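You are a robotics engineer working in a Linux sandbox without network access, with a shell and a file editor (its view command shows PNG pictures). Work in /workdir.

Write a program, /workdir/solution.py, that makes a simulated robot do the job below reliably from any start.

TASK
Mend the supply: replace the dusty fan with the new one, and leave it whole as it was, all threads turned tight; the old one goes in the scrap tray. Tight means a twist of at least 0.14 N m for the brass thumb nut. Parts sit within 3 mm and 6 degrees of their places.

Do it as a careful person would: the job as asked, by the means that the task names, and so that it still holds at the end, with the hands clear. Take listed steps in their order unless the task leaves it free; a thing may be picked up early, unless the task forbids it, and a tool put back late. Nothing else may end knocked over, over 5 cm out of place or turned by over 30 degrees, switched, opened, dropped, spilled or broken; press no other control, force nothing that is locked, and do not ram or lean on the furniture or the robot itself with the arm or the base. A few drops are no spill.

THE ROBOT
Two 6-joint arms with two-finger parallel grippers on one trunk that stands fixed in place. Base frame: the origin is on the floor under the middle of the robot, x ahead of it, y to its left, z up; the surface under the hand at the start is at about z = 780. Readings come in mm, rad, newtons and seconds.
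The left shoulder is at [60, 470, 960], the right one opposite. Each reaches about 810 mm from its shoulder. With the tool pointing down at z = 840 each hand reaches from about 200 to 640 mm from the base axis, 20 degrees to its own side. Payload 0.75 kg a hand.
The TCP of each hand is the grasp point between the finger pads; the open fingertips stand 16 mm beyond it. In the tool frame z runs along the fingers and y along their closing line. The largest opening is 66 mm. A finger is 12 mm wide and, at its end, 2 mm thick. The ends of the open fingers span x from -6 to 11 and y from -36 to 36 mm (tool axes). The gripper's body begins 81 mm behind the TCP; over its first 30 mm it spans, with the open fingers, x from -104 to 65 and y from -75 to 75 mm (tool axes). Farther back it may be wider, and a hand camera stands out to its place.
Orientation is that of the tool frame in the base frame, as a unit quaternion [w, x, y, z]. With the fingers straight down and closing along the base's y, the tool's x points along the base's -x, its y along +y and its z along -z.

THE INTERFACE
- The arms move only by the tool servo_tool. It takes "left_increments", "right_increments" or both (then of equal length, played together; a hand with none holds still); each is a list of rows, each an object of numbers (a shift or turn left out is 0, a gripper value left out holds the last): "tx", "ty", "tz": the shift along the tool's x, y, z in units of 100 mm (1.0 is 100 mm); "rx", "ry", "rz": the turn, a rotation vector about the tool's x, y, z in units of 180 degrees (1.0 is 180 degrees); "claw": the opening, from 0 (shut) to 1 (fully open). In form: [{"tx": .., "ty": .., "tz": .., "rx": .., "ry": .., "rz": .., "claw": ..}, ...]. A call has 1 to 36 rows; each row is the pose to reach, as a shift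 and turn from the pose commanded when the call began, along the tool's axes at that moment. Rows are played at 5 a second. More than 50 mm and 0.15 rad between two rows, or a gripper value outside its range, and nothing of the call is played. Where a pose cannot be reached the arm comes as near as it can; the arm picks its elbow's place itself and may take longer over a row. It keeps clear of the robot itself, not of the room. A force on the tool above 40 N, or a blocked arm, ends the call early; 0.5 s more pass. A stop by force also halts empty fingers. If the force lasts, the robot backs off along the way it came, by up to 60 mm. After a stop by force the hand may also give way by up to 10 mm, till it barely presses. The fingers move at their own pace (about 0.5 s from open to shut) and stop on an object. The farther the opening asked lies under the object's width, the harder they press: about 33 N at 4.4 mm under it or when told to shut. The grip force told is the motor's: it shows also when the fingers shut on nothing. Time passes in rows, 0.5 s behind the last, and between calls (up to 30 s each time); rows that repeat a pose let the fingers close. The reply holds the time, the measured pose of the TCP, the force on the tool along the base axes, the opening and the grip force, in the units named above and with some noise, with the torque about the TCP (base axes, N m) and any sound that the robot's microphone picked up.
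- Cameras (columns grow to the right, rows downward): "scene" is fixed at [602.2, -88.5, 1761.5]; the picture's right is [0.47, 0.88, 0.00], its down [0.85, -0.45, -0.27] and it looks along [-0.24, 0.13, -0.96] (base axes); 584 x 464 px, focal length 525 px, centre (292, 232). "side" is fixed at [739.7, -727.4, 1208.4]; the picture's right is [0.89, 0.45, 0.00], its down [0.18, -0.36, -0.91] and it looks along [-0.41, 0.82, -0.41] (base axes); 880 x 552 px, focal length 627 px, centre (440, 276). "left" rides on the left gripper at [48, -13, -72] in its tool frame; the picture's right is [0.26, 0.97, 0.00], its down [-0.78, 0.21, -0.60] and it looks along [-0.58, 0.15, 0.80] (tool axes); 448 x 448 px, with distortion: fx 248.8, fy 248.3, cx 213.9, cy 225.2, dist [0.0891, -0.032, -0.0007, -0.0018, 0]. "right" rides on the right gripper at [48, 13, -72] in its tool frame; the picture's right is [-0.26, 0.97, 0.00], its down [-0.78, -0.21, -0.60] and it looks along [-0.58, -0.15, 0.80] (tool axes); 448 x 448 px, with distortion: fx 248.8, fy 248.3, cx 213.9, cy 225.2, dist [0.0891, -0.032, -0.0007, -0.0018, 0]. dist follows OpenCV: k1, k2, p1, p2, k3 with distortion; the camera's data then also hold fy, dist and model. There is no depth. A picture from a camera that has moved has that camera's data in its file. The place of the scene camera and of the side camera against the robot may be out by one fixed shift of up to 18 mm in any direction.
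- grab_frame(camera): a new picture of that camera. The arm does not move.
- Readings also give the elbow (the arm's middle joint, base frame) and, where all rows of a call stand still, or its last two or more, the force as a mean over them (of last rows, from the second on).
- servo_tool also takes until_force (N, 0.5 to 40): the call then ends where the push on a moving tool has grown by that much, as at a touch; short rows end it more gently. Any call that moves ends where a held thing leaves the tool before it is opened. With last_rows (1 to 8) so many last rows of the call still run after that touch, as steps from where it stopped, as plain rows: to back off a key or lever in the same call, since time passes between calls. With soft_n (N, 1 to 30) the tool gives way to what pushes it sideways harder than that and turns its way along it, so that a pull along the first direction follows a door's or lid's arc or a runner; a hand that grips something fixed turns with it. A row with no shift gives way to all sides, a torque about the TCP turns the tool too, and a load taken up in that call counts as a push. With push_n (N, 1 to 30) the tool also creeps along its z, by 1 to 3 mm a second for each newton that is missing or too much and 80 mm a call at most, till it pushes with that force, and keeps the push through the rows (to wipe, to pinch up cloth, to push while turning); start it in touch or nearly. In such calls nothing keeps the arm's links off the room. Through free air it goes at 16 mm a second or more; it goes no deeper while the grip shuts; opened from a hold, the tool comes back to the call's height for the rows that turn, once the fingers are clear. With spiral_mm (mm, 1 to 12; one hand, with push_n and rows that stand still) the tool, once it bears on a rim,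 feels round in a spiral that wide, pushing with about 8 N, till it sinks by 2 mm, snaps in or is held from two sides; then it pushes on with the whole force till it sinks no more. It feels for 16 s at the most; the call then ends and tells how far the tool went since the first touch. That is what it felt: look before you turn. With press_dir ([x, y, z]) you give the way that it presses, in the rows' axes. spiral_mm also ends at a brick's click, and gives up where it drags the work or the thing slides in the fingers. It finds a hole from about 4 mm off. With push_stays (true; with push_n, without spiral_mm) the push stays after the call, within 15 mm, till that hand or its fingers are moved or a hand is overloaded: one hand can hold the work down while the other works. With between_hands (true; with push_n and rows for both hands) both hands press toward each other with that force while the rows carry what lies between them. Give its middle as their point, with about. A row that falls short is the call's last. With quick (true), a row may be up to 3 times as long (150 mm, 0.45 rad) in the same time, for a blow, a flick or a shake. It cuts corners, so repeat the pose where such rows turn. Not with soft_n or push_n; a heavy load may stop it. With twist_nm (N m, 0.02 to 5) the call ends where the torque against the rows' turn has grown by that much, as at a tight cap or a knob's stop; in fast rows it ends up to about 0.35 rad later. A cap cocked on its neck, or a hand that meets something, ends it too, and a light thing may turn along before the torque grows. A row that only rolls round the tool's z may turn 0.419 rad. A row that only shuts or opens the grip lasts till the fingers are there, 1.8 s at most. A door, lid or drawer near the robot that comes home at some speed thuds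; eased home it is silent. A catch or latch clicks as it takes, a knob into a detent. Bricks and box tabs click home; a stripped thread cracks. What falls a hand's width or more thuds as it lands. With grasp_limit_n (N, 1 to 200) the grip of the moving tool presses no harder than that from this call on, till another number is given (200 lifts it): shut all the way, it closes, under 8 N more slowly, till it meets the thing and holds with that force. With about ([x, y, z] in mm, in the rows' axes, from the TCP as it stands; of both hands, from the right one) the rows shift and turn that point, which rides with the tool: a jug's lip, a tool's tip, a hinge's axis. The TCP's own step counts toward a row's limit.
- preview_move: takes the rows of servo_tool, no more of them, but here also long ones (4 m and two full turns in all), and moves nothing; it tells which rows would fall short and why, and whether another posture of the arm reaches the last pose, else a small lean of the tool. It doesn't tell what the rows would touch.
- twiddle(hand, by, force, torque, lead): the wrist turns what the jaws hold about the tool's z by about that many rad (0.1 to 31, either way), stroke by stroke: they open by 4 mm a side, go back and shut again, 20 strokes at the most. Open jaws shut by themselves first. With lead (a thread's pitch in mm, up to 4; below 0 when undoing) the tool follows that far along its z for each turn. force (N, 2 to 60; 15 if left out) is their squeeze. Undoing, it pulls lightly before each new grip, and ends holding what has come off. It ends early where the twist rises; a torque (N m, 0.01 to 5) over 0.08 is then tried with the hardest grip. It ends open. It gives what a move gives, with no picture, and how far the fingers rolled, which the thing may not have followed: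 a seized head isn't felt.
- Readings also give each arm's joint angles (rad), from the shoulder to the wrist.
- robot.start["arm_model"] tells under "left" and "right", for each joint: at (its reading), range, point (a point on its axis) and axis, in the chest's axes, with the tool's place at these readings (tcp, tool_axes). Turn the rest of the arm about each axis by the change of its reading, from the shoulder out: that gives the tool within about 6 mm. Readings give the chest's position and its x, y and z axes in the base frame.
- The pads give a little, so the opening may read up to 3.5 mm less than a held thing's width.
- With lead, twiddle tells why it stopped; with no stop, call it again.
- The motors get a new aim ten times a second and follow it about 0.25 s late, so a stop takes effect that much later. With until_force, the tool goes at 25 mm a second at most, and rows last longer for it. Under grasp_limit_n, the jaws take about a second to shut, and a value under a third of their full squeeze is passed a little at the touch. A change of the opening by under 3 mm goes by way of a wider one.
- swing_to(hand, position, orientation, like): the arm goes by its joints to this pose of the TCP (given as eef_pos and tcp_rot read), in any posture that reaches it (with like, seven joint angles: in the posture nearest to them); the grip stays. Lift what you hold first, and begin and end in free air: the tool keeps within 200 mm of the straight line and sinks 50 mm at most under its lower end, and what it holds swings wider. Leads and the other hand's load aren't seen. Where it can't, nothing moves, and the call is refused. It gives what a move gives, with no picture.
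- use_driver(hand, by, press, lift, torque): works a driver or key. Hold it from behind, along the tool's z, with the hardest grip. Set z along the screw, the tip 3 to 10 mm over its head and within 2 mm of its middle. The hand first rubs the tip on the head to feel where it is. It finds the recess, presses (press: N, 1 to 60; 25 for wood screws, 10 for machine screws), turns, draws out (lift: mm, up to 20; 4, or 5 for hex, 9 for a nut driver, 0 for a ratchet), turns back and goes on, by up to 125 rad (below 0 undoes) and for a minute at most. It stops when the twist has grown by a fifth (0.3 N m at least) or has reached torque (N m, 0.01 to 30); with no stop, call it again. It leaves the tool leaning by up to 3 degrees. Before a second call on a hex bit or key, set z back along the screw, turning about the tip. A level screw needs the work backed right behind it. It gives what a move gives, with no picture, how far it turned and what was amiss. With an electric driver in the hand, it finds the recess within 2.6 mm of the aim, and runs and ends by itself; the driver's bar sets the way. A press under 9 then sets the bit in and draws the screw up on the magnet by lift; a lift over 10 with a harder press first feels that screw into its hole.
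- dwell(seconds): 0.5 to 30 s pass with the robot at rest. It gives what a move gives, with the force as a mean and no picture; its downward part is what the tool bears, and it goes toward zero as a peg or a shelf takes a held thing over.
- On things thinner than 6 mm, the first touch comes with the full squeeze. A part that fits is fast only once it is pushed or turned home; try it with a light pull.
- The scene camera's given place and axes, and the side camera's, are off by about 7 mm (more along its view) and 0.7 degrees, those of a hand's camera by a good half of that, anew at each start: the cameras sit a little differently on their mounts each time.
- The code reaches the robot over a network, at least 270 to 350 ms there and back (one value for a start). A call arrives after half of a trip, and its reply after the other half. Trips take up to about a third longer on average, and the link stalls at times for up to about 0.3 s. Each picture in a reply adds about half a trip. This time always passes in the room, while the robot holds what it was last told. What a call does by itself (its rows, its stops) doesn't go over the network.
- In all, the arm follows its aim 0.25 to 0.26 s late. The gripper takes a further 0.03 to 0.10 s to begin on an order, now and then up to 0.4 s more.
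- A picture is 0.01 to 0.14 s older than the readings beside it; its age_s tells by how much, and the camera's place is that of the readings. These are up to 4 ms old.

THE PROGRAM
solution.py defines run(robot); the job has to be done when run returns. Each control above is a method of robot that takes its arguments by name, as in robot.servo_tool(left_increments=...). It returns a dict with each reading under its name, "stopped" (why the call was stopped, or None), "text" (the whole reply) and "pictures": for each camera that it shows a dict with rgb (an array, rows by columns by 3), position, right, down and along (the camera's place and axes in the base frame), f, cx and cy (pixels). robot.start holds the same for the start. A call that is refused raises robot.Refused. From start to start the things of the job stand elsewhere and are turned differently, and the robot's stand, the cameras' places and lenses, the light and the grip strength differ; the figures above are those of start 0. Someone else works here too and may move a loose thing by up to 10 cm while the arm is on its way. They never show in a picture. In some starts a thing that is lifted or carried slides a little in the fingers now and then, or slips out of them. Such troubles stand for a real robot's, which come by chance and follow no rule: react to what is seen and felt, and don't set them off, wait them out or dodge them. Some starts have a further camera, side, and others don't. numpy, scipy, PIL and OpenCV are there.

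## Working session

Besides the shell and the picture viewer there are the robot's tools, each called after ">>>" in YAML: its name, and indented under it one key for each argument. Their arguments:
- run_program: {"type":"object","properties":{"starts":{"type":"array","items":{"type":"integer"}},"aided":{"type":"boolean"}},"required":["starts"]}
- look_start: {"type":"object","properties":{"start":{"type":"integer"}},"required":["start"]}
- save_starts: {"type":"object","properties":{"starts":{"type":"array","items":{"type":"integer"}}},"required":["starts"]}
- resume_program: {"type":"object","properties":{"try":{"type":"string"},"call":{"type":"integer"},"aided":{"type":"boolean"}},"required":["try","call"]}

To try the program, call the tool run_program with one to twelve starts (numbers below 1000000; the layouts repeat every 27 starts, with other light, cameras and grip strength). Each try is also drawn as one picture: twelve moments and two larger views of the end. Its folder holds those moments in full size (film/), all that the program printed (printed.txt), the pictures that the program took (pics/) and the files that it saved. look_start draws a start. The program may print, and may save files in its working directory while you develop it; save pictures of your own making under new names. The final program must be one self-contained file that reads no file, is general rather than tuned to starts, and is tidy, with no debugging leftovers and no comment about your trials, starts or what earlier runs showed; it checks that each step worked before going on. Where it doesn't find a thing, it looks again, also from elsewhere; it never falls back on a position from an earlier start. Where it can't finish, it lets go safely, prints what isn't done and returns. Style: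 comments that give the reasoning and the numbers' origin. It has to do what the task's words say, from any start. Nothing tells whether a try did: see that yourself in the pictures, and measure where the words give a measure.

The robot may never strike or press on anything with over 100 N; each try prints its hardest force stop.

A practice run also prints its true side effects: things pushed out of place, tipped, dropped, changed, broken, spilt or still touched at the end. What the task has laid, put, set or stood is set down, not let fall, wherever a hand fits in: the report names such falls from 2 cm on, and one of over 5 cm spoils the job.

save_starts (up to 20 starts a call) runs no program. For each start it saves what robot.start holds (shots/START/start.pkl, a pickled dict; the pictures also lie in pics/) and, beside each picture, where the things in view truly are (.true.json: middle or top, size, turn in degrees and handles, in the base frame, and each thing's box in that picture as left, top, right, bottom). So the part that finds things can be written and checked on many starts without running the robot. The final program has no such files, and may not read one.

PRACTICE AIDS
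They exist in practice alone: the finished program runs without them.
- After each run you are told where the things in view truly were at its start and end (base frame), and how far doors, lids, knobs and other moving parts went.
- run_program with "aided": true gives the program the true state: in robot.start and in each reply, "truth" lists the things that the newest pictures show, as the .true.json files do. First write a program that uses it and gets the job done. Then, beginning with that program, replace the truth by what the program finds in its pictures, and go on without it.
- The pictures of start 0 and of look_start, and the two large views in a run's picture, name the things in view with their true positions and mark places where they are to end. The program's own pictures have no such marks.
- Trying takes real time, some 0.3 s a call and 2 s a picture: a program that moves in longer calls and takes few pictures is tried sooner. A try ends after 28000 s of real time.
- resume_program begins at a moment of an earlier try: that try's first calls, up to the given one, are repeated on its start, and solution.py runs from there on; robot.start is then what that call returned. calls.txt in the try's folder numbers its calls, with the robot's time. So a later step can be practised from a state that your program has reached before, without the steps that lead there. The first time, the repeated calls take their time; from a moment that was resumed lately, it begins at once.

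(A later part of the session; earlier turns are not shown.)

```bash
cd /workdir && cat src/j_job.py
```

```text
# ---------------------------------------------------------------------------------------------
# The job
# ---------------------------------------------------------------------------------------------

STROKE = 2.8            # a stroke rolls the wrist from minus to plus this, of its 3.05 rad
PITCH = 0.7             # of the M4 studs
NUT_GRIP = 20.0         # the TCP over a nut's underside; the fingertips then clear the guard by 5 mm
LIGHT_GRIP = 17.0       # this opening asked on a nut presses with some 15 N, and lets it centre itself
TIGHT = 0.22            # N m: the 0.14 that is asked, and 0.08 for the wrist's friction in the reading
ATTEMPTS = 7            # for each step


class Job(Hands):
    def __init__(self, robot):
        super().__init__(robot)
        self.worker = None      # the arm that works at the supply
        self.tight = set()      # the studs whose nuts have been tightened
        self.stroke = STROKE

    # --- getting ready

    def survey(self):
        """Clears the scene camera's view, finds the things in it, and then the supply from close by."""
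        for arm in self.arms:
            arm.calibrate(View(self.robot.start["pictures"][arm.side]))
            self.rise(arm)
            arm.swing(arm.chain.inverse(self.rest_pose(arm), arm.chain.facing(self.rest_pose(arm))))
        bench, supply = self.bench, self.supply
        bench.bare = bare_table(self.scene())
        for thing, name, finder in ((supply, "supply", supply_in_scene), (bench.tray, TRAY.name, tray_in_scene),
                                    (bench.new_fan, NEW_FAN.name, new_fan_in_scene)):
            thing.place = next(self.sightings(finder), None)
            if thing.place is None:
                raise Unseen(name)
        sighted = supply.place
        self.choose_worker()
        self.visit_supply(self.worker, FULL_GAP)
        self.choose_worker()
        # The scene camera is out by 40 mm at most, and by the same for all things.
        if norm((supply.place - sighted)[:2, 3]) < 45:
            bench.offset[:2] = (supply.place - sighted)[:2, 3]
        for part in bench.loose():
            part.place = shift(*bench.offset) @ part.place
        supply.home = supply.place

    def choose_worker(self):
        self.worker = max(self.arms, key=lambda arm: min(self.slack_at(arm, stud) for stud in (0, 1)))

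    def slack_at(self, arm, stud):
        """The arm's slack with its hand upright over a stud, as high as it has to lift a nut there."""
        return arm.chain.slack(arm.as_read(self.supply.at(STUDS[stud], 58)))

    def studs(self):
        """The stud that is farther from the worker, and the nearer one."""
        return sorted((0, 1), key=lambda stud: self.slack_at(self.worker, stud))

    def slide(self, goal):
        """Slides the supply to a place.  The jaws take the fan and the guard across the supply's width,
        so that it can neither tip over its long side nor swivel.  They may lean a little for reach."""
        arm = self.worker
        self.visit_supply(arm, FULL_GAP)

        def cost(G):
            ends = [place @ shift(*SEAT) @ G for place in (self.supply.place, goal)]
            short = LEAST_SLACK + 4 - min(arm.chain.slack(arm.as_read(T)) for T in ends)
            return 2 * max(short, 0) + tilt_of(G @ DOWN) + 100 * (max(abs(roll_at(arm, T)) for T in ends) > STROKE)
        grasps = [shift(0, 0, FAN_HEIGHT - 4) @ grasp(GUARD, yaw, lean) for yaw in (0, np.pi) for lean in (0, 6, -6)]
        G = min(grasps, key=cost)
        self.travel(arm, backed_off(self.seat(0) @ G, 55))
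        self.see_supply(arm, 20)
        self.close_in(arm, GUARD, lambda: self.seat(0) @ G, lambda: self.see_supply(arm))
        arm.set_gap(0)
        # Aiming 2 mm high keeps the arm's weight off the supply.  The drag holds the soft arm back by
        # up to 20 mm, so a second move aims beyond the goal by what the first fell short.
        grip, beyond = inv(self.supply.place) @ arm.tool, np.zeros(2)
        for _ in range(2):
            arm.move(shift(*beyond, 2) @ goal @ grip, step=3, free=False)
            beyond = np.clip((goal @ grip - arm.tool)[:2, 3], -20, 20)
        arm.relax()
        arm.tap(4)
        reached = arm.tool @ inv(grip)
        self.supply.place = flat(*reached[:2, 3], goal[2, 3], yaw_of(reached))
        arm.let_go(FULL_GAP)
        arm.raise_by(40, step=8)
        self.see_supply(arm, 20)

    def draw_near(self):
        """Brings the supply so near that the hand can stand upright over both nuts, with 8 mm to
        spare for the drift that the work brings."""
        for _ in range(3):
            far = self.studs()[0]
            short = LEAST_SLACK + 6 - self.slack_at(self.worker, far)
            if short > 0:
                way = (self.worker.chain.shoulder - apply(self.supply.place, STUDS[far])) * [1, 1, 0]
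                self.slide(shift(*unit(way) * (short + 8)) @ self.supply.place)

    def out_of_place(self):
        """The supply may end 50 mm and 30 degrees from where it stood; half of that is kept in hand."""
        d = difference(self.supply.place, self.supply.home)
        return norm(d[:2]) > 25 or np.degrees(abs(d[5])) > 15

    def push_back(self):
        """Slides the supply back to within 12 mm of where it stood, which is easier to reach."""
        way = (self.supply.place - self.supply.home)[:3, 3]
        self.slide(shift(*unit(way) * min(norm(way), 12)) @ self.supply.home)
        if self.out_of_place():
            raise Trouble("the supply does not go back to its place")

    # --- nuts

    @property
    def stroke_rise(self):
        return PITCH * self.stroke / np.pi

    def over_stud(self, stud, z):
        """The tool upright over a stud, turned as it is now."""
        return self.worker.in_line(self.supply.at(STUDS[stud], z)) @ DOWN

    def grip_height(self, stud):
        return min(self.supply.nuts[stud], NUT_FREE) + NUT_GRIP

    def centre_on_nut(self, stud):
        """Jaws that shut off the nut's axis push the supply aside by as much, and wobble it as they turn."""
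        arm = self.worker
        self.align(arm, lambda: self.see_supply(arm), lambda: self.over_stud(stud, self.grip_height(stud)), 1.3, 2.0)

    def round_nut(self, stud, roll):
        """Brings the open jaws down round a nut on its stud, with the wrist at this roll."""
        arm = self.worker
        self.travel(arm, self.over_stud(stud, 90))
        arm.roll_to(roll, arm.resting, NUT.opening)
        self.see_supply(arm, 20)
        arm.move(self.over_stud(stud, self.grip_height(stud) + 24), step=10)
        self.see_supply(arm)
        arm.move(self.over_stud(stud, self.grip_height(stud) + 2), step=7)
        self.centre_on_nut(stud)

    def new_grip(self, stud, roll):
        """Opens the jaws round a nut and turns them back for the next stroke."""
        arm = self.worker
        if (inv(self.supply.place) @ arm.tool)[2, 3] - TIP < NUT_SEATED + 2.5:      # the tips would sweep the guard
            arm.let_go(NUT.opening)
            arm.tap(-4)
        arm.roll_to(roll, arm.resting, NUT.opening)
        self.centre_on_nut(stud)

    def nut_height(self, stud):
        """How high a nut stands over the lid by a new picture, to 1.2 mm; None if it is not on this stud."""
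        arm = self.worker
        view = self.see_supply(arm)
        guess = self.supply.place @ shift(*STUDS[stud][:2], min(self.supply.nuts.get(stud, NUT_FREE), NUT_FREE))
        T = self.fit_part(arm, view, Part(NUT), guess, 4)
        seen = None if T is None else (inv(self.supply.place) @ arm.camera @ T)[:3, 3] - STUDS[stud]
        return seen[2] if T is not None and norm(seen[:2]) < 2.5 else None

    def take_off_nut(self, stud):
        """The thread holds for 4 mm, or seven strokes.  From then on each stroke ends with a light pull."""
        arm, nuts = self.worker, self.supply.nuts
        self.draw_near()
        self.round_nut(stud, self.stroke)
        for _ in range(12):
            # Only breaking the nut loose and lifting it need the hard grip.
            seated, free = nuts[stud] == NUT_SEATED, nuts[stud] + self.stroke_rise > NUT_FREE + 0.2
            arm.roll_to(-self.stroke, arm.resting, 0 if seated or free else LIGHT_GRIP)
            nuts[stud] += self.stroke_rise
            if free and self.nut_comes_off(stud):
                return self.lay_aside(arm, arm)
            self.new_grip(stud, self.stroke)
        raise Trouble("a nut does not come off")

    def comes_away(self):
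        """Tries the held nut with a pull of 9 mm.  It is free if it gains 3.5 mm on the lid, over twice
        the picture's error; else the supply has come along, and is set down again."""
        arm = self.worker
        start, height = arm.read, self.held_on_lid()[2, 3]
        arm.raise_by(9, step=2.5, free=False)
        if self.held_on_lid()[2, 3] > height + 3.5:
            return True
        arm.tap(arm.read[2, 3] - start[2, 3])
        return False

    def nut_comes_off(self, stud):
        """Ends holding the nut, or with the jaws open round it."""
        arm = self.worker
        self.see_supply(arm)
        arm.grip(self.bench.nuts[stud], self.supply.place @ shift(*STUDS[stud][:2], NUT_FREE))
        height = self.supply.nuts.pop(stud)
        if self.comes_away():
            return True
        self.supply.nuts[stud] = height
        arm.let_go(NUT.opening)
        return False

    def nut_has_caught(self, stud):
        """A held nut's height shows to 1.5 mm, and one that rests on the stud's tip is 4 mm higher."""
        x, y, z = self.held_on_lid()[:3, 3] - STUDS[stud]
        return (z < NUT_FREE + 1.3 and np.hypot(x, y) < 2.5) or not self.comes_away()

    def start_nut(self, stud):
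        """Sets the held nut on a stud and gives it its first stroke."""
        arm = self.worker
        for _ in range(3):
            self.travel(arm, self.over_stud(stud, 90))
            arm.roll_to(-self.stroke, arm.resting, None)
            self.thread_on(STUDS[stud], lambda z: arm.in_line(self.supply.at(STUDS[stud], z)))
            arm.roll_to(self.stroke, arm.bearing(0.002), None)
            if self.nut_has_caught(stud):
                return
        raise Trouble("a nut does not catch on its thread")

    def put_on_nut(self, stud):
        """Starts a nut on its stud, sees that it stays there, and runs it down till it is a stroke or
        less from the guard."""
        arm, nut, nuts = self.worker, self.bench.nuts[stud], self.supply.nuts
        self.draw_near()
        self.make_ready(nut, STUDS[stud])
        self.visit_supply(arm)
        self.start_nut(stud)
        arm.held, nuts[stud] = None, NUT_FREE - self.stroke_rise
        self.new_grip(stud, -self.stroke)
        if self.nut_height(stud) is None:
            del nuts[stud]
            return self.recover(arm, nut, self.supply.at(STUDS[stud], NUT_FREE))
        while nuts[stud] > NUT_SEATED + self.stroke_rise + 0.1:
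            # With this lead the shoulder creeps down about as fast as the nut does.
            arm.roll_to(self.stroke, arm.bearing(-0.011), LIGHT_GRIP)
            nuts[stud] -= self.stroke_rise
            self.new_grip(stud, -self.stroke)

    def tighten(self, stud):
        """Turns a nut till it meets the guard, backs off, and comes up to the torque slowly.

        The wrist's friction alone can pass for 0.06 N m, so the guard is felt for with 0.12.  That
        the twist rises at the same place twice shows that it is the nut's.  It grows by 0.29 N m for
        each rad, so backing off by 0.9 rad takes it all out, and the stop's delay adds little in
        steps of 0.05 rad.  A picture then has to show the nut down on the guard."""
        arm = self.worker
        self.draw_near()
        self.round_nut(stud, -self.stroke)
        for _ in range(10):
            if arm.twist(self.stroke - arm.roll, 0.17, 0.12):
                self.new_grip(stud, 0.0)
                arm.roll_to(-0.9, arm.resting, 0)
                if arm.twist(1.75, 0.05, TIGHT) and arm.roll > -0.25:
                    break
            self.new_grip(stud, -self.stroke)
        else:
            raise Trouble("a nut does not get tight")
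        arm.let_go(NUT.opening)
        height = self.nut_height(stud)
        if height is not None and height > NUT_SEATED + 2.2:
            self.supply.nuts[stud] = min(height, NUT_FREE) - 1
            self.take_off_nut(stud)
            raise Trouble("a nut binds before it meets the guard")
        self.supply.nuts[stud] = NUT_SEATED
        self.tight.add(stud)

    # --- fans and guard

    def held_on_lid(self):
        """Looks, and gives the held part's pose in the lid's frame."""
        arm = self.worker
        if not any(self.see_held(arm, self.see_supply(arm)) for _ in range(2)):
            raise Trouble(f"the {arm.held.kind.name} has shifted in the jaws")
        return inv(self.supply.place) @ arm.tool @ arm.hold

    def seat(self, z):
        return self.supply.place @ shift(SEAT[0], SEAT[1], z)

    def along_studs(self, end):
        """Moves the held part to a height over the lid, with a look every 15 mm or less, so that
        the studs stay in line with its holes.  Gives the height that it has then."""
        arm = self.worker
        height = (arm.tool @ arm.hold - self.seat(0))[2, 3]
        for z in np.linspace(height, end, int(abs(end - height) / 15) + 2)[1:]:
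            arm.move(self.seat(z) @ inv(arm.hold), step=3, free=False)
            height = self.held_on_lid()[2, 3]
        return height

    def lower_on(self):
        """Lowers the held part down the studs, the last 4 mm by touch; gives how far it stays over its seat."""
        floor = self.supply.height
        self.worker.touch_down(self.along_studs(floor + 4) - floor + 3)
        return self.held_on_lid()[2, 3] - floor

    def leave_on(self):
        """Lets go of the part on the studs, and draws the fingers up clear of it."""
        self.supply.parts.append(self.worker.held.kind)
        self.worker.let_go(FULL_GAP)
        self.worker.raise_by(28, step=8)

    def fan_stays(self):
        """Does the fan still stand on the lid under the lifted guard?  The fingertips clear it by only
        2 mm, and may catch it too.  Standing there it shows 0.84 or more of its foot; a bare seat, about 0.3."""
        arm = self.worker
        view = self.see_supply(arm)
        T = inv(arm.camera) @ self.seat(0)
        fit = self.supply.parts[0].refined(view, T, view.mask(arm.in_front()), (0.5, 0.5, 0.5, 0.3, 0.3, 0.3), T)
        return fit.marks().get("outline", 1) > 0.6

    def lift_off(self):
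        """Lifts the held part clear of the studs.  If the supply or the fan comes along, it is put back."""
        name = self.worker.held.kind.name
        if self.along_studs(STUD_HEIGHT + 8) < STUD_HEIGHT + 1 or (self.supply.parts and not self.fan_stays()):
            self.lower_on()
            self.leave_on()
            raise Trouble(f"the {name} does not come off the studs by itself")

    def take_off(self, part):
        """Lifts the topmost part off the studs.  On the way it notes how the old fan's label reads."""
        arm, floor = self.worker, self.supply.height - part.kind.height
        self.visit_supply(arm, FULL_GAP)
        G = min((grasp(part.kind, yaw) for yaw in ACROSS), key=lambda G: abs(roll_at(arm, self.seat(floor) @ G)))
        self.close_in(arm, part.kind, lambda: self.seat(floor) @ G, lambda: self.see_supply(arm))
        arm.grip(part, self.seat(floor))
        self.supply.parts.pop()
        view = arm.picture()
        self.see_held(arm, view)
        if part.kind is OLD_FAN and self.label is None:
            self.label = label_print(view, arm.mount @ arm.hold)
        self.lift_off()

    def take_off_guard(self):
        self.take_off(self.bench.guard)
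        self.lay_aside(self.worker, self.worker, self.turns_at_seat(GUARD))

    def scrap_old_fan(self):
        """Into the tray, by way of the table and with the other hand if need be."""
        bench, fan = self.bench, self.bench.old_fan
        arm = self.worker
        if OLD_FAN in self.supply.parts:
            self.take_off(fan)
        for _ in range(5):
            taker = max(self.arms, key=lambda a: a.chain.slack(bench.tray.place @ DOWN))
            if fan.place is not None:
                def plan(arms):
                    return bench.into_tray(bench.takes(fan, fan.place, arms, 44)) or bench.towards(fan, arms, taker)
                arm = self.fetch(fan, plan).arm
            if self.lay_in_tray(arm):
                return
            self.lay_aside(arm, taker)
        raise Trouble("the old fan cannot be brought to the tray")

    def lay_in_tray(self, arm):
        """Lays the held fan in the tray; gives False if this grasp does not reach there.  The tray is
        looked at twice before, and again afterwards, so that to_do can tell if the fan lies in it.
        Between the tray's walls the jaws open by no more than 4.5 mm a side."""
        for look in (True, True, False):
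            route = self.bench.into_tray([Route(arm, inv(arm.hold), None, 0)])
            if route is None:
                return False
            hover = shift(0, 0, 95) @ route.goal @ route.grasp
            if look:
                self.find(arm, self.bench.tray, hover)
        self.set_down(arm, route.goal, 59)
        self.find(arm, self.bench.tray, hover)
        return True

    def turns_at_seat(self, kind):
        """The hand's turns across the supply that its wrist can take over the seat, with 0.3 rad to spare."""
        poses = [(yaw, self.seat(STUD_HEIGHT) @ grasp(kind, yaw)) for yaw in ACROSS]
        return np.array([yaw for yaw, T in poses if abs(roll_at(self.worker, T)) < MOST_ROLL - 0.3])

    def make_ready(self, part, point):
        """Gets a part into the worker's hand, upright; out of its reach, by way of the table.  That
        takes three rounds at most, unless no place near enough is free; then the hand has to lean."""
        bench, quarters = self.bench, QUARTERS if part.kind.round else self.turns_at_seat(part.kind)

        def plan(arms):
            direct = bench.takes(part, part.place, set(arms) & {self.worker}, most_lean, quarters)
            return bench.onto_supply(part, direct, point) or bench.towards(part, arms, self.worker, quarters)
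        for most_lean in [0] * 5 if part.kind.round else [8, 8, 8, 20, 32]:
            route = self.fetch(part, plan)
            if route.goal[2, 3] > TABLE_Z + LID_HEIGHT:
                return
            self.lay_aside(route.arm, self.worker, quarters)
        raise Trouble(f"the {part.kind.name} cannot be brought to the supply")

    def thread_on(self, point, place):
        """Gets the studs' tips into the held part; place(z) is its pose in line with them.

        The tips are round and find the holes from about 1 mm off, so the part is aligned to half of
        that, 3 mm over them, and tapped down.  It is on if the picture shows it clearly under the
        tips and not beside them.  After two misses the aim goes round a ring of 1 mm."""
        arm = self.worker
        holes = np.zeros((1, 3)) if arm.held.kind.round else STUDS - SEAT
        self.travel(arm, place(STUD_HEIGHT + 22) @ inv(arm.hold))
        self.held_on_lid()
        arm.move(place(STUD_HEIGHT + 6) @ inv(arm.hold), step=7)
        for offset in [(0, 0, 0)] * 2 + [(np.cos(a), np.sin(a), 0) for a in np.radians([0, 120, 240, 60, 180, 300])]:
            def goal():
                # The shoulder, which does the lowering, also draws the tool in a little.
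                slope = arm.chain.forward(arm.joints)[1][:3, 1]
                over = max((arm.tool @ arm.hold - place(STUD_HEIGHT))[2, 3], 0)
                return shift(*(offset + over * slope / slope[2] * [1, 1, 0])) @ place(STUD_HEIGHT + 3)
            self.align(arm, self.held_on_lid, goal, 0.55, 1.6, 1.0, tries=14)
            for _ in range(2):
                arm.tap(max((arm.tool @ arm.hold - place(NUT_FREE))[2, 3], 4.5))
                miss = apply(self.held_on_lid(), holes) - holes - point
                if miss[:, 2].max() < STUD_HEIGHT - 2:
                    break
            if miss[:, 2].max() < STUD_HEIGHT - 1.3 and np.linalg.norm(miss[:, :2], axis=1).max() < 1.8:
                return
            arm.tap(miss[:, 2].min() - STUD_HEIGHT - 4)
        raise Trouble(f"the {arm.held.kind.name} does not go on the studs")

    def mount(self, part):
        """Puts the new fan or the guard on the studs, and sees that it sits."""
        arm, floor = self.worker, self.supply.height
        self.make_ready(part, SEAT)
        self.travel(arm, self.seat(75) @ inv(arm.hold))
        self.see_held(arm, self.see_supply(arm, 45))
        self.thread_on(SEAT, self.seat)
        if self.lower_on() > 3:
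            self.lift_off()
            raise Trouble(f"the {part.kind.name} jams on the studs")
        self.leave_on()
        if not self.sits(part, floor, self.see_supply(arm)) and not self.sits(part, floor, self.visit_supply(arm)):
            self.take_off(part)
            raise Trouble(f"the {part.kind.name} does not sit in its place")

    def sits(self, part, floor, view):
        """Does the worker's picture show the part on the studs, at this height?  The bounds are the
        holes' play and twice the picture's error."""
        T = self.fit_part(self.worker, view, part, self.seat(floor), 8)
        miss = None if T is None else small(inv(self.seat(floor)) @ self.worker.camera @ T)
        return T is not None and norm(miss[:2]) < 2 and abs(miss[2]) < 3 and np.degrees(norm(miss[3:])) < 5

    # --- the order of the steps, and what to do when one fails

    def to_do(self):
        """What is left to do, in its order: for each step its name, its method and what that takes.
        Both nuts are run down before either is tightened, so that the guard lies flat."""
        if self.supply.home is None:
            return [("find the supply and mend it", self.survey)]
        bench, parts, nuts = self.bench, self.supply.parts, self.supply.nuts
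        far, near = self.studs()
        old = OLD_FAN in parts
        steps = [(part.propped, f"pick up the fallen {part.kind.name}", self.pick_up, part) for part in bench.loose()]
        steps += [(old and far in nuts, "take off the far nut", self.take_off_nut, far),
                  (old and near in nuts, "take off the near nut", self.take_off_nut, near),
                  (old and GUARD in parts, "take off the guard", self.take_off_guard),
                  (not bench.in_tray(bench.old_fan), "scrap the old fan", self.scrap_old_fan),
                  (NEW_FAN not in parts, "mount the new fan", self.mount, bench.new_fan),
                  (old or GUARD not in parts, "mount the guard", self.mount, bench.guard),
                  (old or near not in nuts, "put on the near nut", self.put_on_nut, near),
                  (old or far not in nuts, "put on the far nut", self.put_on_nut, far),
                  (far not in self.tight, "tighten the far nut", self.tighten, far),
                  (near not in self.tight, "tighten the near nut", self.tighten, near),
                  (self.out_of_place(), "put the supply back in its place", self.push_back)]
        return [step[1:] for step in steps if step[0]]

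    def clear_hands(self):
        """After a failed step: both hands end empty and up, and every part's place is known."""
        for arm in self.arms:
            try:
                if arm.held:
                    self.put_away(arm)
            except Slipped:
                part, last = arm.held, arm.tool @ arm.hold
                arm.let_go(FULL_GAP)
                self.recover(arm, part, last)
            if arm.gap < NUT.opening - 3:
                arm.let_go(NUT.opening)
            self.rise(arm)

    def put_away(self, arm):
        """Lays the held part on the table; a nut that is on a stud stays there."""
        arm.set_gap(0)
        if arm.held.kind.round:
            stud = self.bench.nuts.index(arm.held)
            seen = (inv(self.supply.place) @ arm.tool @ arm.hold)[:3, 3]
            if norm(seen - STUDS[stud] - (0, 0, NUT_FREE)) < 4 and self.nut_has_caught(stud):
                self.supply.nuts[stud] = NUT_FREE
                return arm.let_go(NUT.opening)
        arm.raise_by(max(TRAVEL - arm.tool[2, 3], 0), step=5, free=False)
        self.lay_aside(arm, self.worker)

    def recover(self, arm, part, last):
        """Finds where a part has come to lie that was lost at this pose: back in its place if that
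        was over the studs, or on the table, or else somewhere on the supply."""
        part.place, part.tumbled = flat(*last[:2, 3], TABLE_Z, yaw_of(last)), not part.kind.round
        if norm((last - self.seat(0))[:2, 3]) < 45 and self.back_on_studs(part):
            part.place, part.tumbled = None, False
            return
        try:
            self.find(arm, part, flat(*last[:2, 3], TRAVEL + 10, yaw_of(arm.in_line(last))) @ DOWN)
        except Unseen:
            self.find_on_supply(part)

    def back_on_studs(self, part):
        """Looks whether a lost part sits in its place on the supply, and notes it if so."""
        view, supply = self.visit_supply(self.worker, FULL_GAP), self.supply
        if part.kind.round:
            stud = self.bench.nuts.index(part)
            if self.nut_height(stud) is not None:
                supply.nuts[stud] = NUT_FREE
            return stud in supply.nuts
        if self.sits(Part(part.kind), supply.height, view):
            supply.parts.append(part.kind)
        return part.kind in supply.parts

    def find_on_supply(self, part):
        """Looks from four sides for a part that rests on the topmost one, on the studs or on the lid."""
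        arm, last = self.worker, part.place
        perches = self.seat(self.supply.height), self.seat(STUD_HEIGHT), self.supply.place @ shift(-25, 0, 0)
        for yaw in QUARTERS:
            self.travel(arm, self.supply.at((12, 0), 110, yaw), FULL_GAP)
            for perch in perches:
                part.place = perch
                with contextlib.suppress(Unseen):
                    return self.see_part(arm, part, (65,))
        part.place = last
        raise Unseen(part.kind.name)

    def pick_up(self, part):
        """Takes a fallen part off whatever it rests on, and lays it on the table."""
        # That may stand in a finger's way: a nut can be taken in any turn, the others off their middle.
        ways = (ALL_ROUND, (0,)) if part.kind.round else (QUARTERS, (0, 8, -8, 14, -14))

        def plan(arms):
            return min(self.bench.takes(part, part.place, arms, 40, *ways), key=lambda route: route.cost, default=None)
        self.lay_aside(self.fetch(part, plan).arm, self.worker)

    def leave(self, arm):
        """Parks an arm.  A part for which no place was found is set down on whatever is under it."""
        if arm.held:
            with contextlib.suppress(Slipped):
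                arm.touch_down(arm.tool[2, 3] - TABLE_Z)
            arm.let_go(arm.held.kind.opening)
        self.park(arm)

    def mend(self):
        """Works through the steps till none is left or one has failed too often, and parks the arms."""
        failures, failed = collections.Counter(), False
        while (failed or self.to_do()) and max(failures.values(), default=0) < ATTEMPTS:
            name = "clear the hands"
            try:
                if failed:
                    self.clear_hands()
                    if self.supply.home is not None:
                        self.visit_supply(self.worker, FULL_GAP)
                    failed = False
                if self.to_do():
                    name, step, *arguments = self.to_do()[0]
                    # A step that has failed takes shorter strokes, and so its looks from other sides.
                    self.stroke = STROKE - 0.4 * (failures[name] % 3)
                    step(*arguments)
            except Trouble as trouble:
                print(f"Trouble at '{name}': {trouble}.")
                failures[name] += 1
                failed = True
        for step, *arguments in [(self.clear_hands,)] + [(self.leave, arm) for arm in self.arms]:
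            try:
                step(*arguments)
            except Trouble as trouble:
                print(f"Trouble at the end: {trouble}.")
        left = [step[0] for step in self.to_do()]
        print("Not done: " + ", ".join(left) + "." if left else "The supply is mended.")
```

```bash
cd /workdir && cat src/h_bench.py; cat src/a_head.py; grep -v "^(.*None" moved.txt
```

```text
# ---------------------------------------------------------------------------------------------
# What lies where, and how a part can be taken from one place to another
# ---------------------------------------------------------------------------------------------

PADS = np.array([1.0, 0.0, 10.0])       # the middle of where the fingers grip, in the tool's frame
QUARTERS = np.arange(4) * np.pi / 2
ACROSS = QUARTERS[1::2]                 # the hand's turns in which the jaws close along the lid's length
ALL_ROUND = np.radians(np.arange(0, 360, 15))
ASKEW = (QUARTERS[:, None] + np.radians([0, 7, -7, 14, -14])).ravel()   # the open jaws still clear a fan by 4.5 mm


def grasp(kind, yaw, lean=0.0, offset=0.0):
    """The tool's pose in a part's frame, with the pads so many mm along its side from the middle.

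    Leaning about the closing line keeps the pads flat on it.  Beyond 40 degrees, the hand rises by
    a mm for each, to keep the fingertips and the camera off the table."""
    along = rot((0, 0, yaw - wrap(yaw, np.pi / 2)))[:2, 0]
    pads = flat(*offset * along, kind.pads + max(abs(lean) - 40, 0), yaw)
    return pads @ DOWN @ pose(rot((0, np.radians(lean), 0))) @ shift(*-PADS)


def hand_points(side, gap):
    """Points on the gripper's body, by its described span, on its camera and, if a gap is given, on
    the fingers."""
    rail = lattice(np.linspace(-30, 30, 5), np.linspace(-75, 75, 9), [-74, -111])
    housing = lattice(np.linspace(-104, -45, 4), [-25, 0, 25], [-86, -111])
    points = [rail, housing, apply(nominal_mount(side), lattice([-12, 12], [-12, 12], [2, -20]))]
    for solid in finger_solids(gap) if gap else ():
        points += [solid[:8:2] + t * (solid[8::2] - solid[:8:2]) for t in np.linspace(0, 1.2, 7)]
    return np.vstack(points)


def roll_at(arm, T):
    """The angle of the arm's last joint with the tool at T.  It is infinite where the hand is nearly
    in line with the forearm, as that then has to spin for any small move."""
    q = arm.chain.inverse(arm.as_read(arm.leaned(T)), arm.chain.facing(T))
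    return np.inf if q is None or q[4] < 0.45 else wrap(q[5])


# A way to take a part and, once that is known, where to put it.  A degree of lean is the unit of cost.
Route = collections.namedtuple("Route", "arm grasp goal cost")


class Part:
    def __init__(self, kind, place=None):
        self.kind = kind
        self.place = place      # where it was last seen lying; None while it is mounted or held
        self.tumbled = False    # it has fallen there, and need not lie level

    @property
    def propped(self):
        """Does it rest on another thing?  The 10 mm allow for the readings' errors."""
        return self.kind.top_at(self.place) > TABLE_Z + self.kind.height + 10


class Bench:
    """The things of the job, and the table that they stand on."""

    def __init__(self):
        self.supply, self.tray, self.new_fan = Supply(), Part(TRAY), Part(NEW_FAN)
        self.old_fan, self.guard = Part(OLD_FAN), Part(GUARD)
        self.nuts = [Part(NUT) for _ in STUDS]
        self.bare = None                # as bare_table gives it
        self.offset = np.zeros(3)       # from the scene camera's places to the hand camera's

    def loose(self, but=()):
        return [part for part in [self.tray, self.new_fan, self.old_fan, self.guard] + self.nuts
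                if part.place is not None and part not in but]

    def keep_off(self, place):
        """Takes a spot of a fan's size off the bare table."""
        x, y = place[:2, 3] - self.offset[:2]
        self.bare = np.minimum(self.bare, np.hypot(MAP_X - x, MAP_Y - y) - 30)

    def in_tray(self, part):
        """A fan's middle cannot be nearer than 20 mm to the tray's rim, unless it lies on it."""
        if part.place is None:
            return False
        x, y, z = (inv(self.tray.place) @ part.place)[:3, 3]
        return within(x, y, *(TRAY.half - 20)) and z < 15

    def room(self, points, but, floor=TABLE_Z):
        """The least distance from some points to the things that rise above a floor."""
        lid, nuts = self.supply.place, self.supply.nuts
        boxes = [(lid, LID_HALF, 0), (lid @ shift(*SEAT), HALF, self.supply.height)]
        boxes += [(lid @ shift(*stud), *((NUT_RADIUS, 45) if i in nuts else (4, STUD_HEIGHT)))
                  for i, stud in enumerate(STUDS)]
        tray = self.tray.place
        if any(part.place is not None and within(*(inv(tray) @ part.place)[:2, 3], *TRAY_HALF) for part in but):
            # The tray counts as solid, except for a hand that is after a part which has fallen into it.
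            boxes += [(tray @ shift(*middle, 0), half, TRAY_HEIGHT) for middle, half in TRAY_WALLS]
            but = but + [self.tray]
        boxes += [(part.place, part.kind.half, part.kind.height) for part in self.loose(but)]
        least = np.full(len(points), np.inf)
        for place, half, top in boxes:
            if place[2, 3] + top > floor + 1:
                local = apply(inv(place), points)
                outside = np.maximum(np.column_stack([np.abs(local[:, :2]) - half, local[:, 2] - top]), 0)
                least = np.minimum(least, np.linalg.norm(outside, axis=1))
        return least

    def clearance(self, arm, part, place, G, on_table=True):
        """The room (mm) round a hand that has a part at this place by the grasp G; 0 if it cannot
        stand there or cannot rise from there.  The margins allow for the readings' errors."""
        T = place @ G
        if (min(arm.chain.slack(arm.as_read(shift(0, 0, z) @ T)) for z in (0, 30)) < LEAST_SLACK + 6
                or abs(roll_at(arm, T)) > MOST_ROLL - 0.2):
            return 0
        body = apply(T, hand_points(arm.side, None))
        points = apply(T, hand_points(arm.side, part.kind.opening)) if on_table else body
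        floor = apply(place, part.kind.solid(0))[:, 2].min()
        grounded = body[:, 2].min() < TABLE_Z + 8 or (on_table and points[:, 2].min() < floor - 3)
        return 0 if grounded else self.room(points, [part], floor).min()

    def takes(self, part, place, arms, most_lean, turns=QUARTERS, offsets=(0,)):
        """The ways to take a part that lies at this place, leaning by up to so many degrees, and
        with the pads so many mm off its middle.  Leaning, jaws that stand askew, a long roll, under
        14 mm of room and a nearly stretched arm each make the hand less exact, and cost for it.
        With its camera up, the hand's body comes within 16 mm of the table at 40 degrees."""
        leans = np.arange(-most_lean, min(most_lean, 40) + 1, 4)
        for arm, lean, yaw, offset in itertools.product(arms, leans, turns, offsets):
            G = grasp(part.kind, yaw, lean, offset)
            room = self.clearance(arm, part, place, G)
            if room > 3:
                roll, slack = roll_at(arm, place @ G), arm.chain.slack(arm.as_read(place @ G))
                skew = 0 if part.kind.round else np.degrees(abs(wrap(yaw, np.pi / 2)))
                yield Route(arm, G, None, abs(lean) + skew + abs(offset) + (abs(roll) + abs(roll - arm.joints[5])) / 2
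                            + 3 * max(14 - room, 0) + 0.5 * max(32 - slack, 0))

    def cheapest(self, part, takes, goals, costs, on_table=True, accept=lambda goal: True):
        """Of the ways to take a part and the goals for it, the pair that costs least; or None.
        Testing a pair takes time, so goals that are plainly out of reach are sorted out first."""
        order, options = np.argsort(costs), []
        for arm, G, _, cost in takes:
            wrists = goals[order, :3, :3] @ arm.chain.wrist(G) + goals[order, :3, 3] + (0, 0, 30)
            near = np.linalg.norm(wrists - arm.chain.shoulder, axis=1) < arm.chain.span - 2 * LEAST_SLACK
            options += [Route(arm, G, goals[i], cost + costs[i]) for i in order[near][:200]]
        for route in sorted(options, key=lambda route: route.cost)[:1500]:
            if self.clearance(route.arm, part, route.goal, route.grasp, on_table) > 9 and accept(route.goal):
                return route
        return None

    def onto_table(self, part, source, takes, taker, quarters=QUARTERS):
        """A route to a free place where the arm called taker can take the part again, or else as
        far towards that arm as may be.

        Free means 28 mm round the part, for a finger and the map's error; 20 mm have to do if there
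        is no such place.  Best is one with 55 mm round it, well within the taker's reach, and near
        to where the part comes from."""
        free = self.bare[::4, ::4] > part.kind.half[0]
        points = np.column_stack([MAP_X[::4, ::4][free], MAP_Y[::4, ::4][free], np.full(free.sum(), TABLE_Z)])
        points += self.offset
        room = np.minimum(self.room(points, [part]), self.bare[::4, ::4][free] + 8) - part.kind.half[0]
        points, room = points[room > 20], room[room > 20]
        wrists = points + (0, 0, taker.chain.hand_length + 60)
        slack = taker.chain.span - np.linalg.norm(wrists - taker.chain.shoulder, axis=1)
        costs = (0.7 * np.maximum(45 - slack, 0) + 20 * (slack < 20) + 0.5 * np.maximum(slack - 250, 0)
                 + 0.3 * np.maximum(55 - room, 0) + 150 * (room < 28)
                 + 0.03 * np.linalg.norm(points - source[:3, 3], axis=1))
        if part not in (self.old_fan, self.new_fan):
            # Nuts and guard keep out of the fans' way: the strip that both arms reach, and the
            # room for a leaning hand.
            costs += 0.1 * np.maximum(130 - np.abs(points[:, 1]), 0)
            for other in self.loose([self.guard] + self.nuts):
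                costs += 0.1 * np.maximum(170 - np.linalg.norm(points - other.place[:3, 3], axis=1), 0)
        turns = np.radians([0, 45, -45, 90, -90, 135, -135, 180])
        goals = np.repeat([[flat(0, 0, 0, yaw_of(source) + turn) for turn in turns]], len(points), 0)
        goals[..., :3, 3] = points[:, None]
        costs = costs[:, None] + np.abs(turns)

        def accept(goal):
            """The taker stands upright there or, if it is too far for that, leans 32 degrees at most."""
            far = taker.chain.slack(goal @ shift(0, 0, 60) @ DOWN) < 20
            return any(take.cost < (45 if far else 5) for take in self.takes(part, goal, [taker], 32 * far, quarters))
        arguments = (part, list(takes), goals.reshape(-1, 4, 4), costs.ravel())
        return self.cheapest(*arguments, accept=accept) or self.cheapest(*arguments)

    def towards(self, part, arms, taker, quarters=QUARTERS):
        """As onto_table, for a part that is lying there.  Where it lies too far out for a square grasp,
        or close beside another thing, it is taken a little askew or off its middle; a nut, in any turn."""
        def route(*ways):
            return self.onto_table(part, part.place, self.takes(part, part.place, arms, *ways), taker, quarters)
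        return route(40) or (route(40, ALL_ROUND) if part.kind.round else route(44, ASKEW, (0, 12, -12)))

    def into_tray(self, takes):
        """A route for the old fan; it lies square in the tray's middle if that can be reached, and
        else turned or a little off, which still leaves the fingers room to open."""
        places = list(itertools.product([0, 10, -10], [0, 6, -6], np.radians(np.arange(0, 360, 22.5))))
        goals = np.array([self.tray.place @ flat(x, y, TRAY_FLOOR, turn) for x, y, turn in places])
        costs = np.array([0.6 * np.hypot(x, y) + 3 * abs(wrap(turn, np.pi / 2)) for x, y, turn in places])
        return self.cheapest(self.old_fan, takes, goals, costs, on_table=False)

    def onto_supply(self, part, takes, point):
        """A route on to the studs, or None.  A nut can go on in any turn, the others in one only."""
        goal = self.supply.place @ shift(point[0], point[1], STUD_HEIGHT)
        routes = [take._replace(goal=goal) for take in takes if part.kind.round
                  or (take.arm.chain.slack(take.arm.as_read(goal @ take.grasp)) > 0
                      and abs(roll_at(take.arm, goal @ take.grasp)) < MOST_ROLL - 0.2)]
        return min(routes, key=lambda route: route.cost, default=None)
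"""Mends the supply: takes off both thumb nuts, the guard and the dusty fan, lays that fan in the
scrap tray, puts on the new fan, the guard and the nuts, and tightens the nuts.

The arms are soft, and their readings are out by some mm and degrees, while a part goes on the
studs only from about 1 mm off.  So nothing is done by the readings alone.  The scene camera only
tells where to point a hand camera.  That one shows the thing and the fingers in one picture, and
every grasp and every fit is steered by it.  Things are found by fitting their edges to a picture.

What is left to do is worked out anew from the supply's state after each step (Job.to_do).  A step
that fails its check raises Trouble; the hands are then cleared, whatever was lost is looked for,
and the list is taken up again.

Lengths are in mm, and angles in rad unless degrees are named.  The robot's figures come from its
description; the things' sizes and colours, and the joints' friction, are measured.
"""

import collections
import contextlib
import itertools

import cv2
import numpy as np
from scipy.spatial.transform import Rotation


# ---------------------------------------------------------------------------------------------
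# Rigid motions.  Poses are 4 x 4 matrices.
# ---------------------------------------------------------------------------------------------

def pose(R=None, p=(0, 0, 0)):
    T = np.eye(4)
    if R is not None:
        T[:3, :3] = R
    T[:3, 3] = p
    return T


def shift(x, y, z):
    return pose(None, (x, y, z))


def rot(vector):
    return cv2.Rodrigues(np.asarray(vector, float))[0]


def rotvec(R):
    return Rotation.from_matrix(R[:3, :3]).as_rotvec()


def flat(x, y, z, yaw):
    """Pose of a thing that lies level, turned by yaw (rad) about the vertical."""
    return pose(rot((0, 0, yaw)), (x, y, z))


def inv(T):
    return pose(T[:3, :3].T, -T[:3, :3].T @ T[:3, 3])


def apply(T, points):
    return np.asarray(points, float) @ T[:3, :3].T + T[:3, 3]


def small(T):
    """The six numbers (shift, rotation vector) of a pose."""
    return np.concatenate([T[:3, 3], rotvec(T)])


def from_small(v):
    return pose(rot(v[3:]), v[:3])


def difference(A, B):
    """From pose B to pose A: the shift and the rotation vector, in the axes that they are given in."""
    return np.concatenate([A[:3, 3] - B[:3, 3], rotvec(A[:3, :3] @ B[:3, :3].T)])


def moved(T, d):
    """The pose that lies by the difference d from T."""
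    return pose(rot(d[3:]) @ T[:3, :3], T[:3, 3] + d[:3])


def yaw_of(T):
    return np.arctan2(T[1, 0], T[0, 0])


def tilt_of(T):
    """Angle (degrees) between a pose's z and the z of the frame that it is given in."""
    return np.degrees(np.arccos(np.clip(T[2, 2], -1, 1)))


def wrap(angle, period=2 * np.pi):
    return (angle + period / 2) % period - period / 2


def norm(v):
    return float(np.linalg.norm(v))


def unit(v):
    v = np.asarray(v, float)
    return v / np.maximum(np.linalg.norm(v, axis=-1, keepdims=True), 1e-9)

(181, 11) the old fan cannot be brought to the tray 8 0 2.0 r thu>552,-236 thu>442,-256 gua>512,-316 dus>432,-356 r0 dus>432,-356 r0 dus>432,-356 r0 dus>432,-356 r0 dus>432,-356
(159, 12) no hand can get at the new fan 5 0 0.6 r thu>342,-130 thu>362,-290 gua>442,-340 dus>372,-30 r8 dus>602,-203 [new moved 644,2 slack -143]
(181, 12) the old fan cannot be brought to the tray 8 0 2.0 r thu>544,-201 thu>424,-231 gua>504,-281 dus>414,-311 r0 dus>414,-311 r0 dus>414,-311 r0 dus>414,-311 r0 dus>414,-311
(16, 14) no hand can get at the new fan 5 0 0.6 l thu>354,173 thu>434,193 gua>524,213 dus>314,-27 r0 dus>496,-177 [new moved 647,-4 slack -144]
(233, 14) no hand can get at the guard 5 0 0.8 r thu>362,-158 thu>382,-78 gua>552,-208 dus>442,-301 l8 new>362,-8 r0 [gua moved 588,-158 slack -8]
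780 failed 5 moves [  0   0   0   0   9 330 351  79  11] time [0.6 1.8 5.8]
```

```bash
cd /workdir && cat t123.py; echo ------; cat t128.py; echo -----; cat t126.py; cat hard.txt | tail -8
```

```text
# offline: the planner alone over all cached layouts
from dev import *
from multiprocessing import Pool
import sys,time
LAY=pickle.load(open('layouts.pkl','rb')); S0=start(253)
class R: start=S0
class FArm(Arm):
    at=np.eye(4)
    tool=property(lambda s:s.at)
class Sim(Job):
    def __init__(s,lay,rng):
        Job.__init__(s,R()); s.out=[]; s.worst=0; s.moves=0; s.lean=0
        for a in s.arms: a.__class__=FArm; a.tilt=np.radians(np.r_[rng.normal(0,2,2),0]) if rng else np.zeros(3)
        b=s.bench; b.bare=lay['bare'].astype('f4')
        if rng: b.offset[:2]=rng.normal(0,12,2)
        O=shift(*b.offset); s.supply.place=O@lay['supply']; b.tray.place=O@lay['tray']; b.new_fan.place=O@lay['fan']
        if rng: b.new_fan.place=b.new_fan.place@flat(0,0,0,QUARTERS[rng.integers(4)])
        s.rng=rng; s.choose_worker()
    def slide(s,goal): s.supply.place=goal
    def fetch(s,part,plan):
        r=plan(s.arms)
        if r is None: raise Trouble(f'no hand can get at the {part.kind.name}')
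        r.arm.held,r.arm.hold,r.arm.at=part,inv(r.grasp),part.place@r.grasp; part.place=None; s.route=r
        s.out.append(f'{r.arm.side[0]}{tilt_of(r.grasp@DOWN):.0f}'); return r
    def set_down(s,arm,goal,gap):
        arm.held.place=goal; s.out.append(f'{arm.held.kind.name[:3]}>{goal[0,3]:.0f},{goal[1,3]:.0f}'); arm.held=None; s.moves+=1
    def find(s,*a): pass
    def hold(s,part,place,G):
        a=s.worker; a.held,a.hold,a.at=part,inv(G),place@G
    def take_off(s,part):
        floor=s.supply.height-part.kind.height
        G=min((grasp(part.kind,y) for y in ACROSS),key=lambda G:abs(roll_at(s.worker,s.seat(floor)@G)))
        s.supply.parts.pop(); s.hold(part,s.seat(43),G)
    def go(s):
        b,w=s.bench,s.worker
        for stud in s.studs():
            s.draw_near(); del s.supply.nuts[stud]
            T=s.supply.at(STUDS[stud],60); q=w.chain.inverse(T,w.chain.facing(T)); q[5]=-2.8*w.roll_sign; T=w.chain.forward(q)[0]
            s.hold(b.nuts[stud],flat(*T[:2,3],870,np.arctan2(-T[0,1],T[1,1])),grasp(NUT,0)); s.lay_aside(w,w)
        s.take_off_guard(); s.scrap_old_fan()
        for part in (b.new_fan,b.guard):
            s.make_ready(part,SEAT); s.lean=max(s.lean,tilt_of(s.route.grasp@DOWN)); s.supply.parts.append(part.kind); s.route.arm.held=None
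        for stud in s.studs()[::-1]: s.make_ready(b.nuts[stud],STUDS[stud]); w.held=None; s.supply.nuts[stud]=27
def one(key):
    i,seed=key; t=time.time()
    s=Sim(LAY[i],np.random.default_rng(seed*1000+i) if seed else None); err=None
    try: s.go()
    except Trouble as e: err=str(e)
    return key,err,s.moves,round(s.lean),round(time.time()-t,1),s.worker.side[0],' '.join(s.out)
if __name__=='__main__':
    keys=[(i,seed) for seed in map(int,sys.argv[1].split(',')) for i in (map(int,sys.argv[2:]) if sys.argv[2:] else LAY)]
    with Pool(2) as p: res=p.map(one,keys,1)
    for r in res:
        if r[1] or r[2]>7 or r[3]>8 or sys.argv[2:]: print(*r)
    print(len(res),'failed',sum(bool(r[1]) for r in res),'moves',np.bincount([r[2] for r in res]),'time',np.percentile([r[4] for r in res],[50,95,100]))
------
from t123 import *
class Moved(Sim):
    def fetch(s,part,plan):
        b=s.bench
        if not hasattr(s,'when'): s.when=s.rng.choice([0,0,0,1,2,3,4]); s.count=0
        if s.count==s.when:
            for _ in range(50):
                a=s.rng.uniform(0,2*np.pi); T=shift(*np.r_[np.cos(a),np.sin(a),0]*s.rng.uniform(40,100))@part.place
                r,c=int((T[1,3]-b.offset[1]+600)/CELL),int((T[0,3]-b.offset[0]-150)/CELL)
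                inside=b.bare[r,c]>part.kind.half[0]+10
                if inside and b.room(T[None,:3,3],[part])[0]>part.kind.half[0]+22:
                    part.place=T; s.out.append(f'[{part.kind.name[:3]} moved {T[0,3]:.0f},{T[1,3]:.0f} slack {max(x.chain.slack(T@DOWN) for x in s.arms):.0f}]'); break
        s.count+=1
        return Sim.fetch(s,part,plan)
def one(key):
    i,seed=key; t=time.time()
    s=Moved(LAY[i],np.random.default_rng(seed*1000+i)); err=None
    try: s.go()
    except Trouble as e: err=str(e)
    return key,err,s.moves,round(s.lean),round(time.time()-t,1),s.worker.side[0],' '.join(s.out)
if __name__=='__main__':
    keys=[(i,seed) for seed in map(int,sys.argv[1].split(',')) for i in (map(int,sys.argv[2:]) if sys.argv[2:] else LAY)]
    res=list(map(one,keys))
    for r in res:
        if r[1] or r[3]>8 or sys.argv[2:]: print(*r)
    print(len(res),'failed',sum(bool(r[1]) for r in res),'moves',np.bincount([r[2] for r in res]),'time',np.percentile([r[4] for r in res],[50,95,100]))
-----
from t123 import *
import re
keys=[eval(re.match(r'\(\d+, \d+\)',l)[0]) for l in open('hard.txt') if l.startswith('(') and (' None ' not in l or len(sys.argv)>1)]+[(i,1) for i in (143,172,181,226,228,253)]
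if __name__=='__main__':
    with Pool(2) as p: res=p.map(one,keys,1)
    for r in res: print(*r)
    print(len(res),'failed',sum(bool(r[1]) for r in res))
(147, 5) the new fan cannot be brought to the supply 10 0 2.3 l thu>332,137 thu>382,197 gua>302,207 dus>322,-3 r0 dus>434,-268 r0 new>322,-13 r0 new>322,-13 r0 new>322,-13 r0 new>322,-13 r0 new>322,-13
(167, 5) there is no free place for the guard 2 0 0.0 r thu>372,-191 thu>372,-271
(181, 5) the old fan cannot be brought to the tray 8 0 1.5 r thu>537,-229 thu>417,-219 gua>477,-299 dus>587,-329 r0 dus>587,-329 r0 dus>587,-329 r0 dus>587,-329 r0 dus>587,-329
(184, 5) the new fan cannot be brought to the supply 10 0 34.6 r thu>432,-142 thu>342,-152 gua>522,-172 dus>332,-222 r36 dus>537,6 l16 new>332,108 l0 new>332,108 l0 new>332,108 l0 new>332,108 l0 new>332,108
(224, 5) the new fan cannot be brought to the supply 9 0 1.2 r thu>390,-305 thu>380,-155 gua>390,-235 dus>505,-220 l0 new>390,25 l0 new>390,25 l0 new>390,25 l0 new>390,25 l0 new>390,25
(226, 5) the new fan cannot be brought to the supply 9 0 1.3 r thu>457,-87 thu>517,-157 gua>507,-287 dus>395,-212 l0 new>307,113 l0 new>307,113 l0 new>307,113 l0 new>307,113 l0 new>307,113
(253, 5) there is no free place for the guard 2 0 0.0 r thu>490,-120 thu>430,-70
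975 failed 27 moves [  0   0   4   0   2 427 415 104   9   7   7] time [ 0.5  2.  34.6]
```

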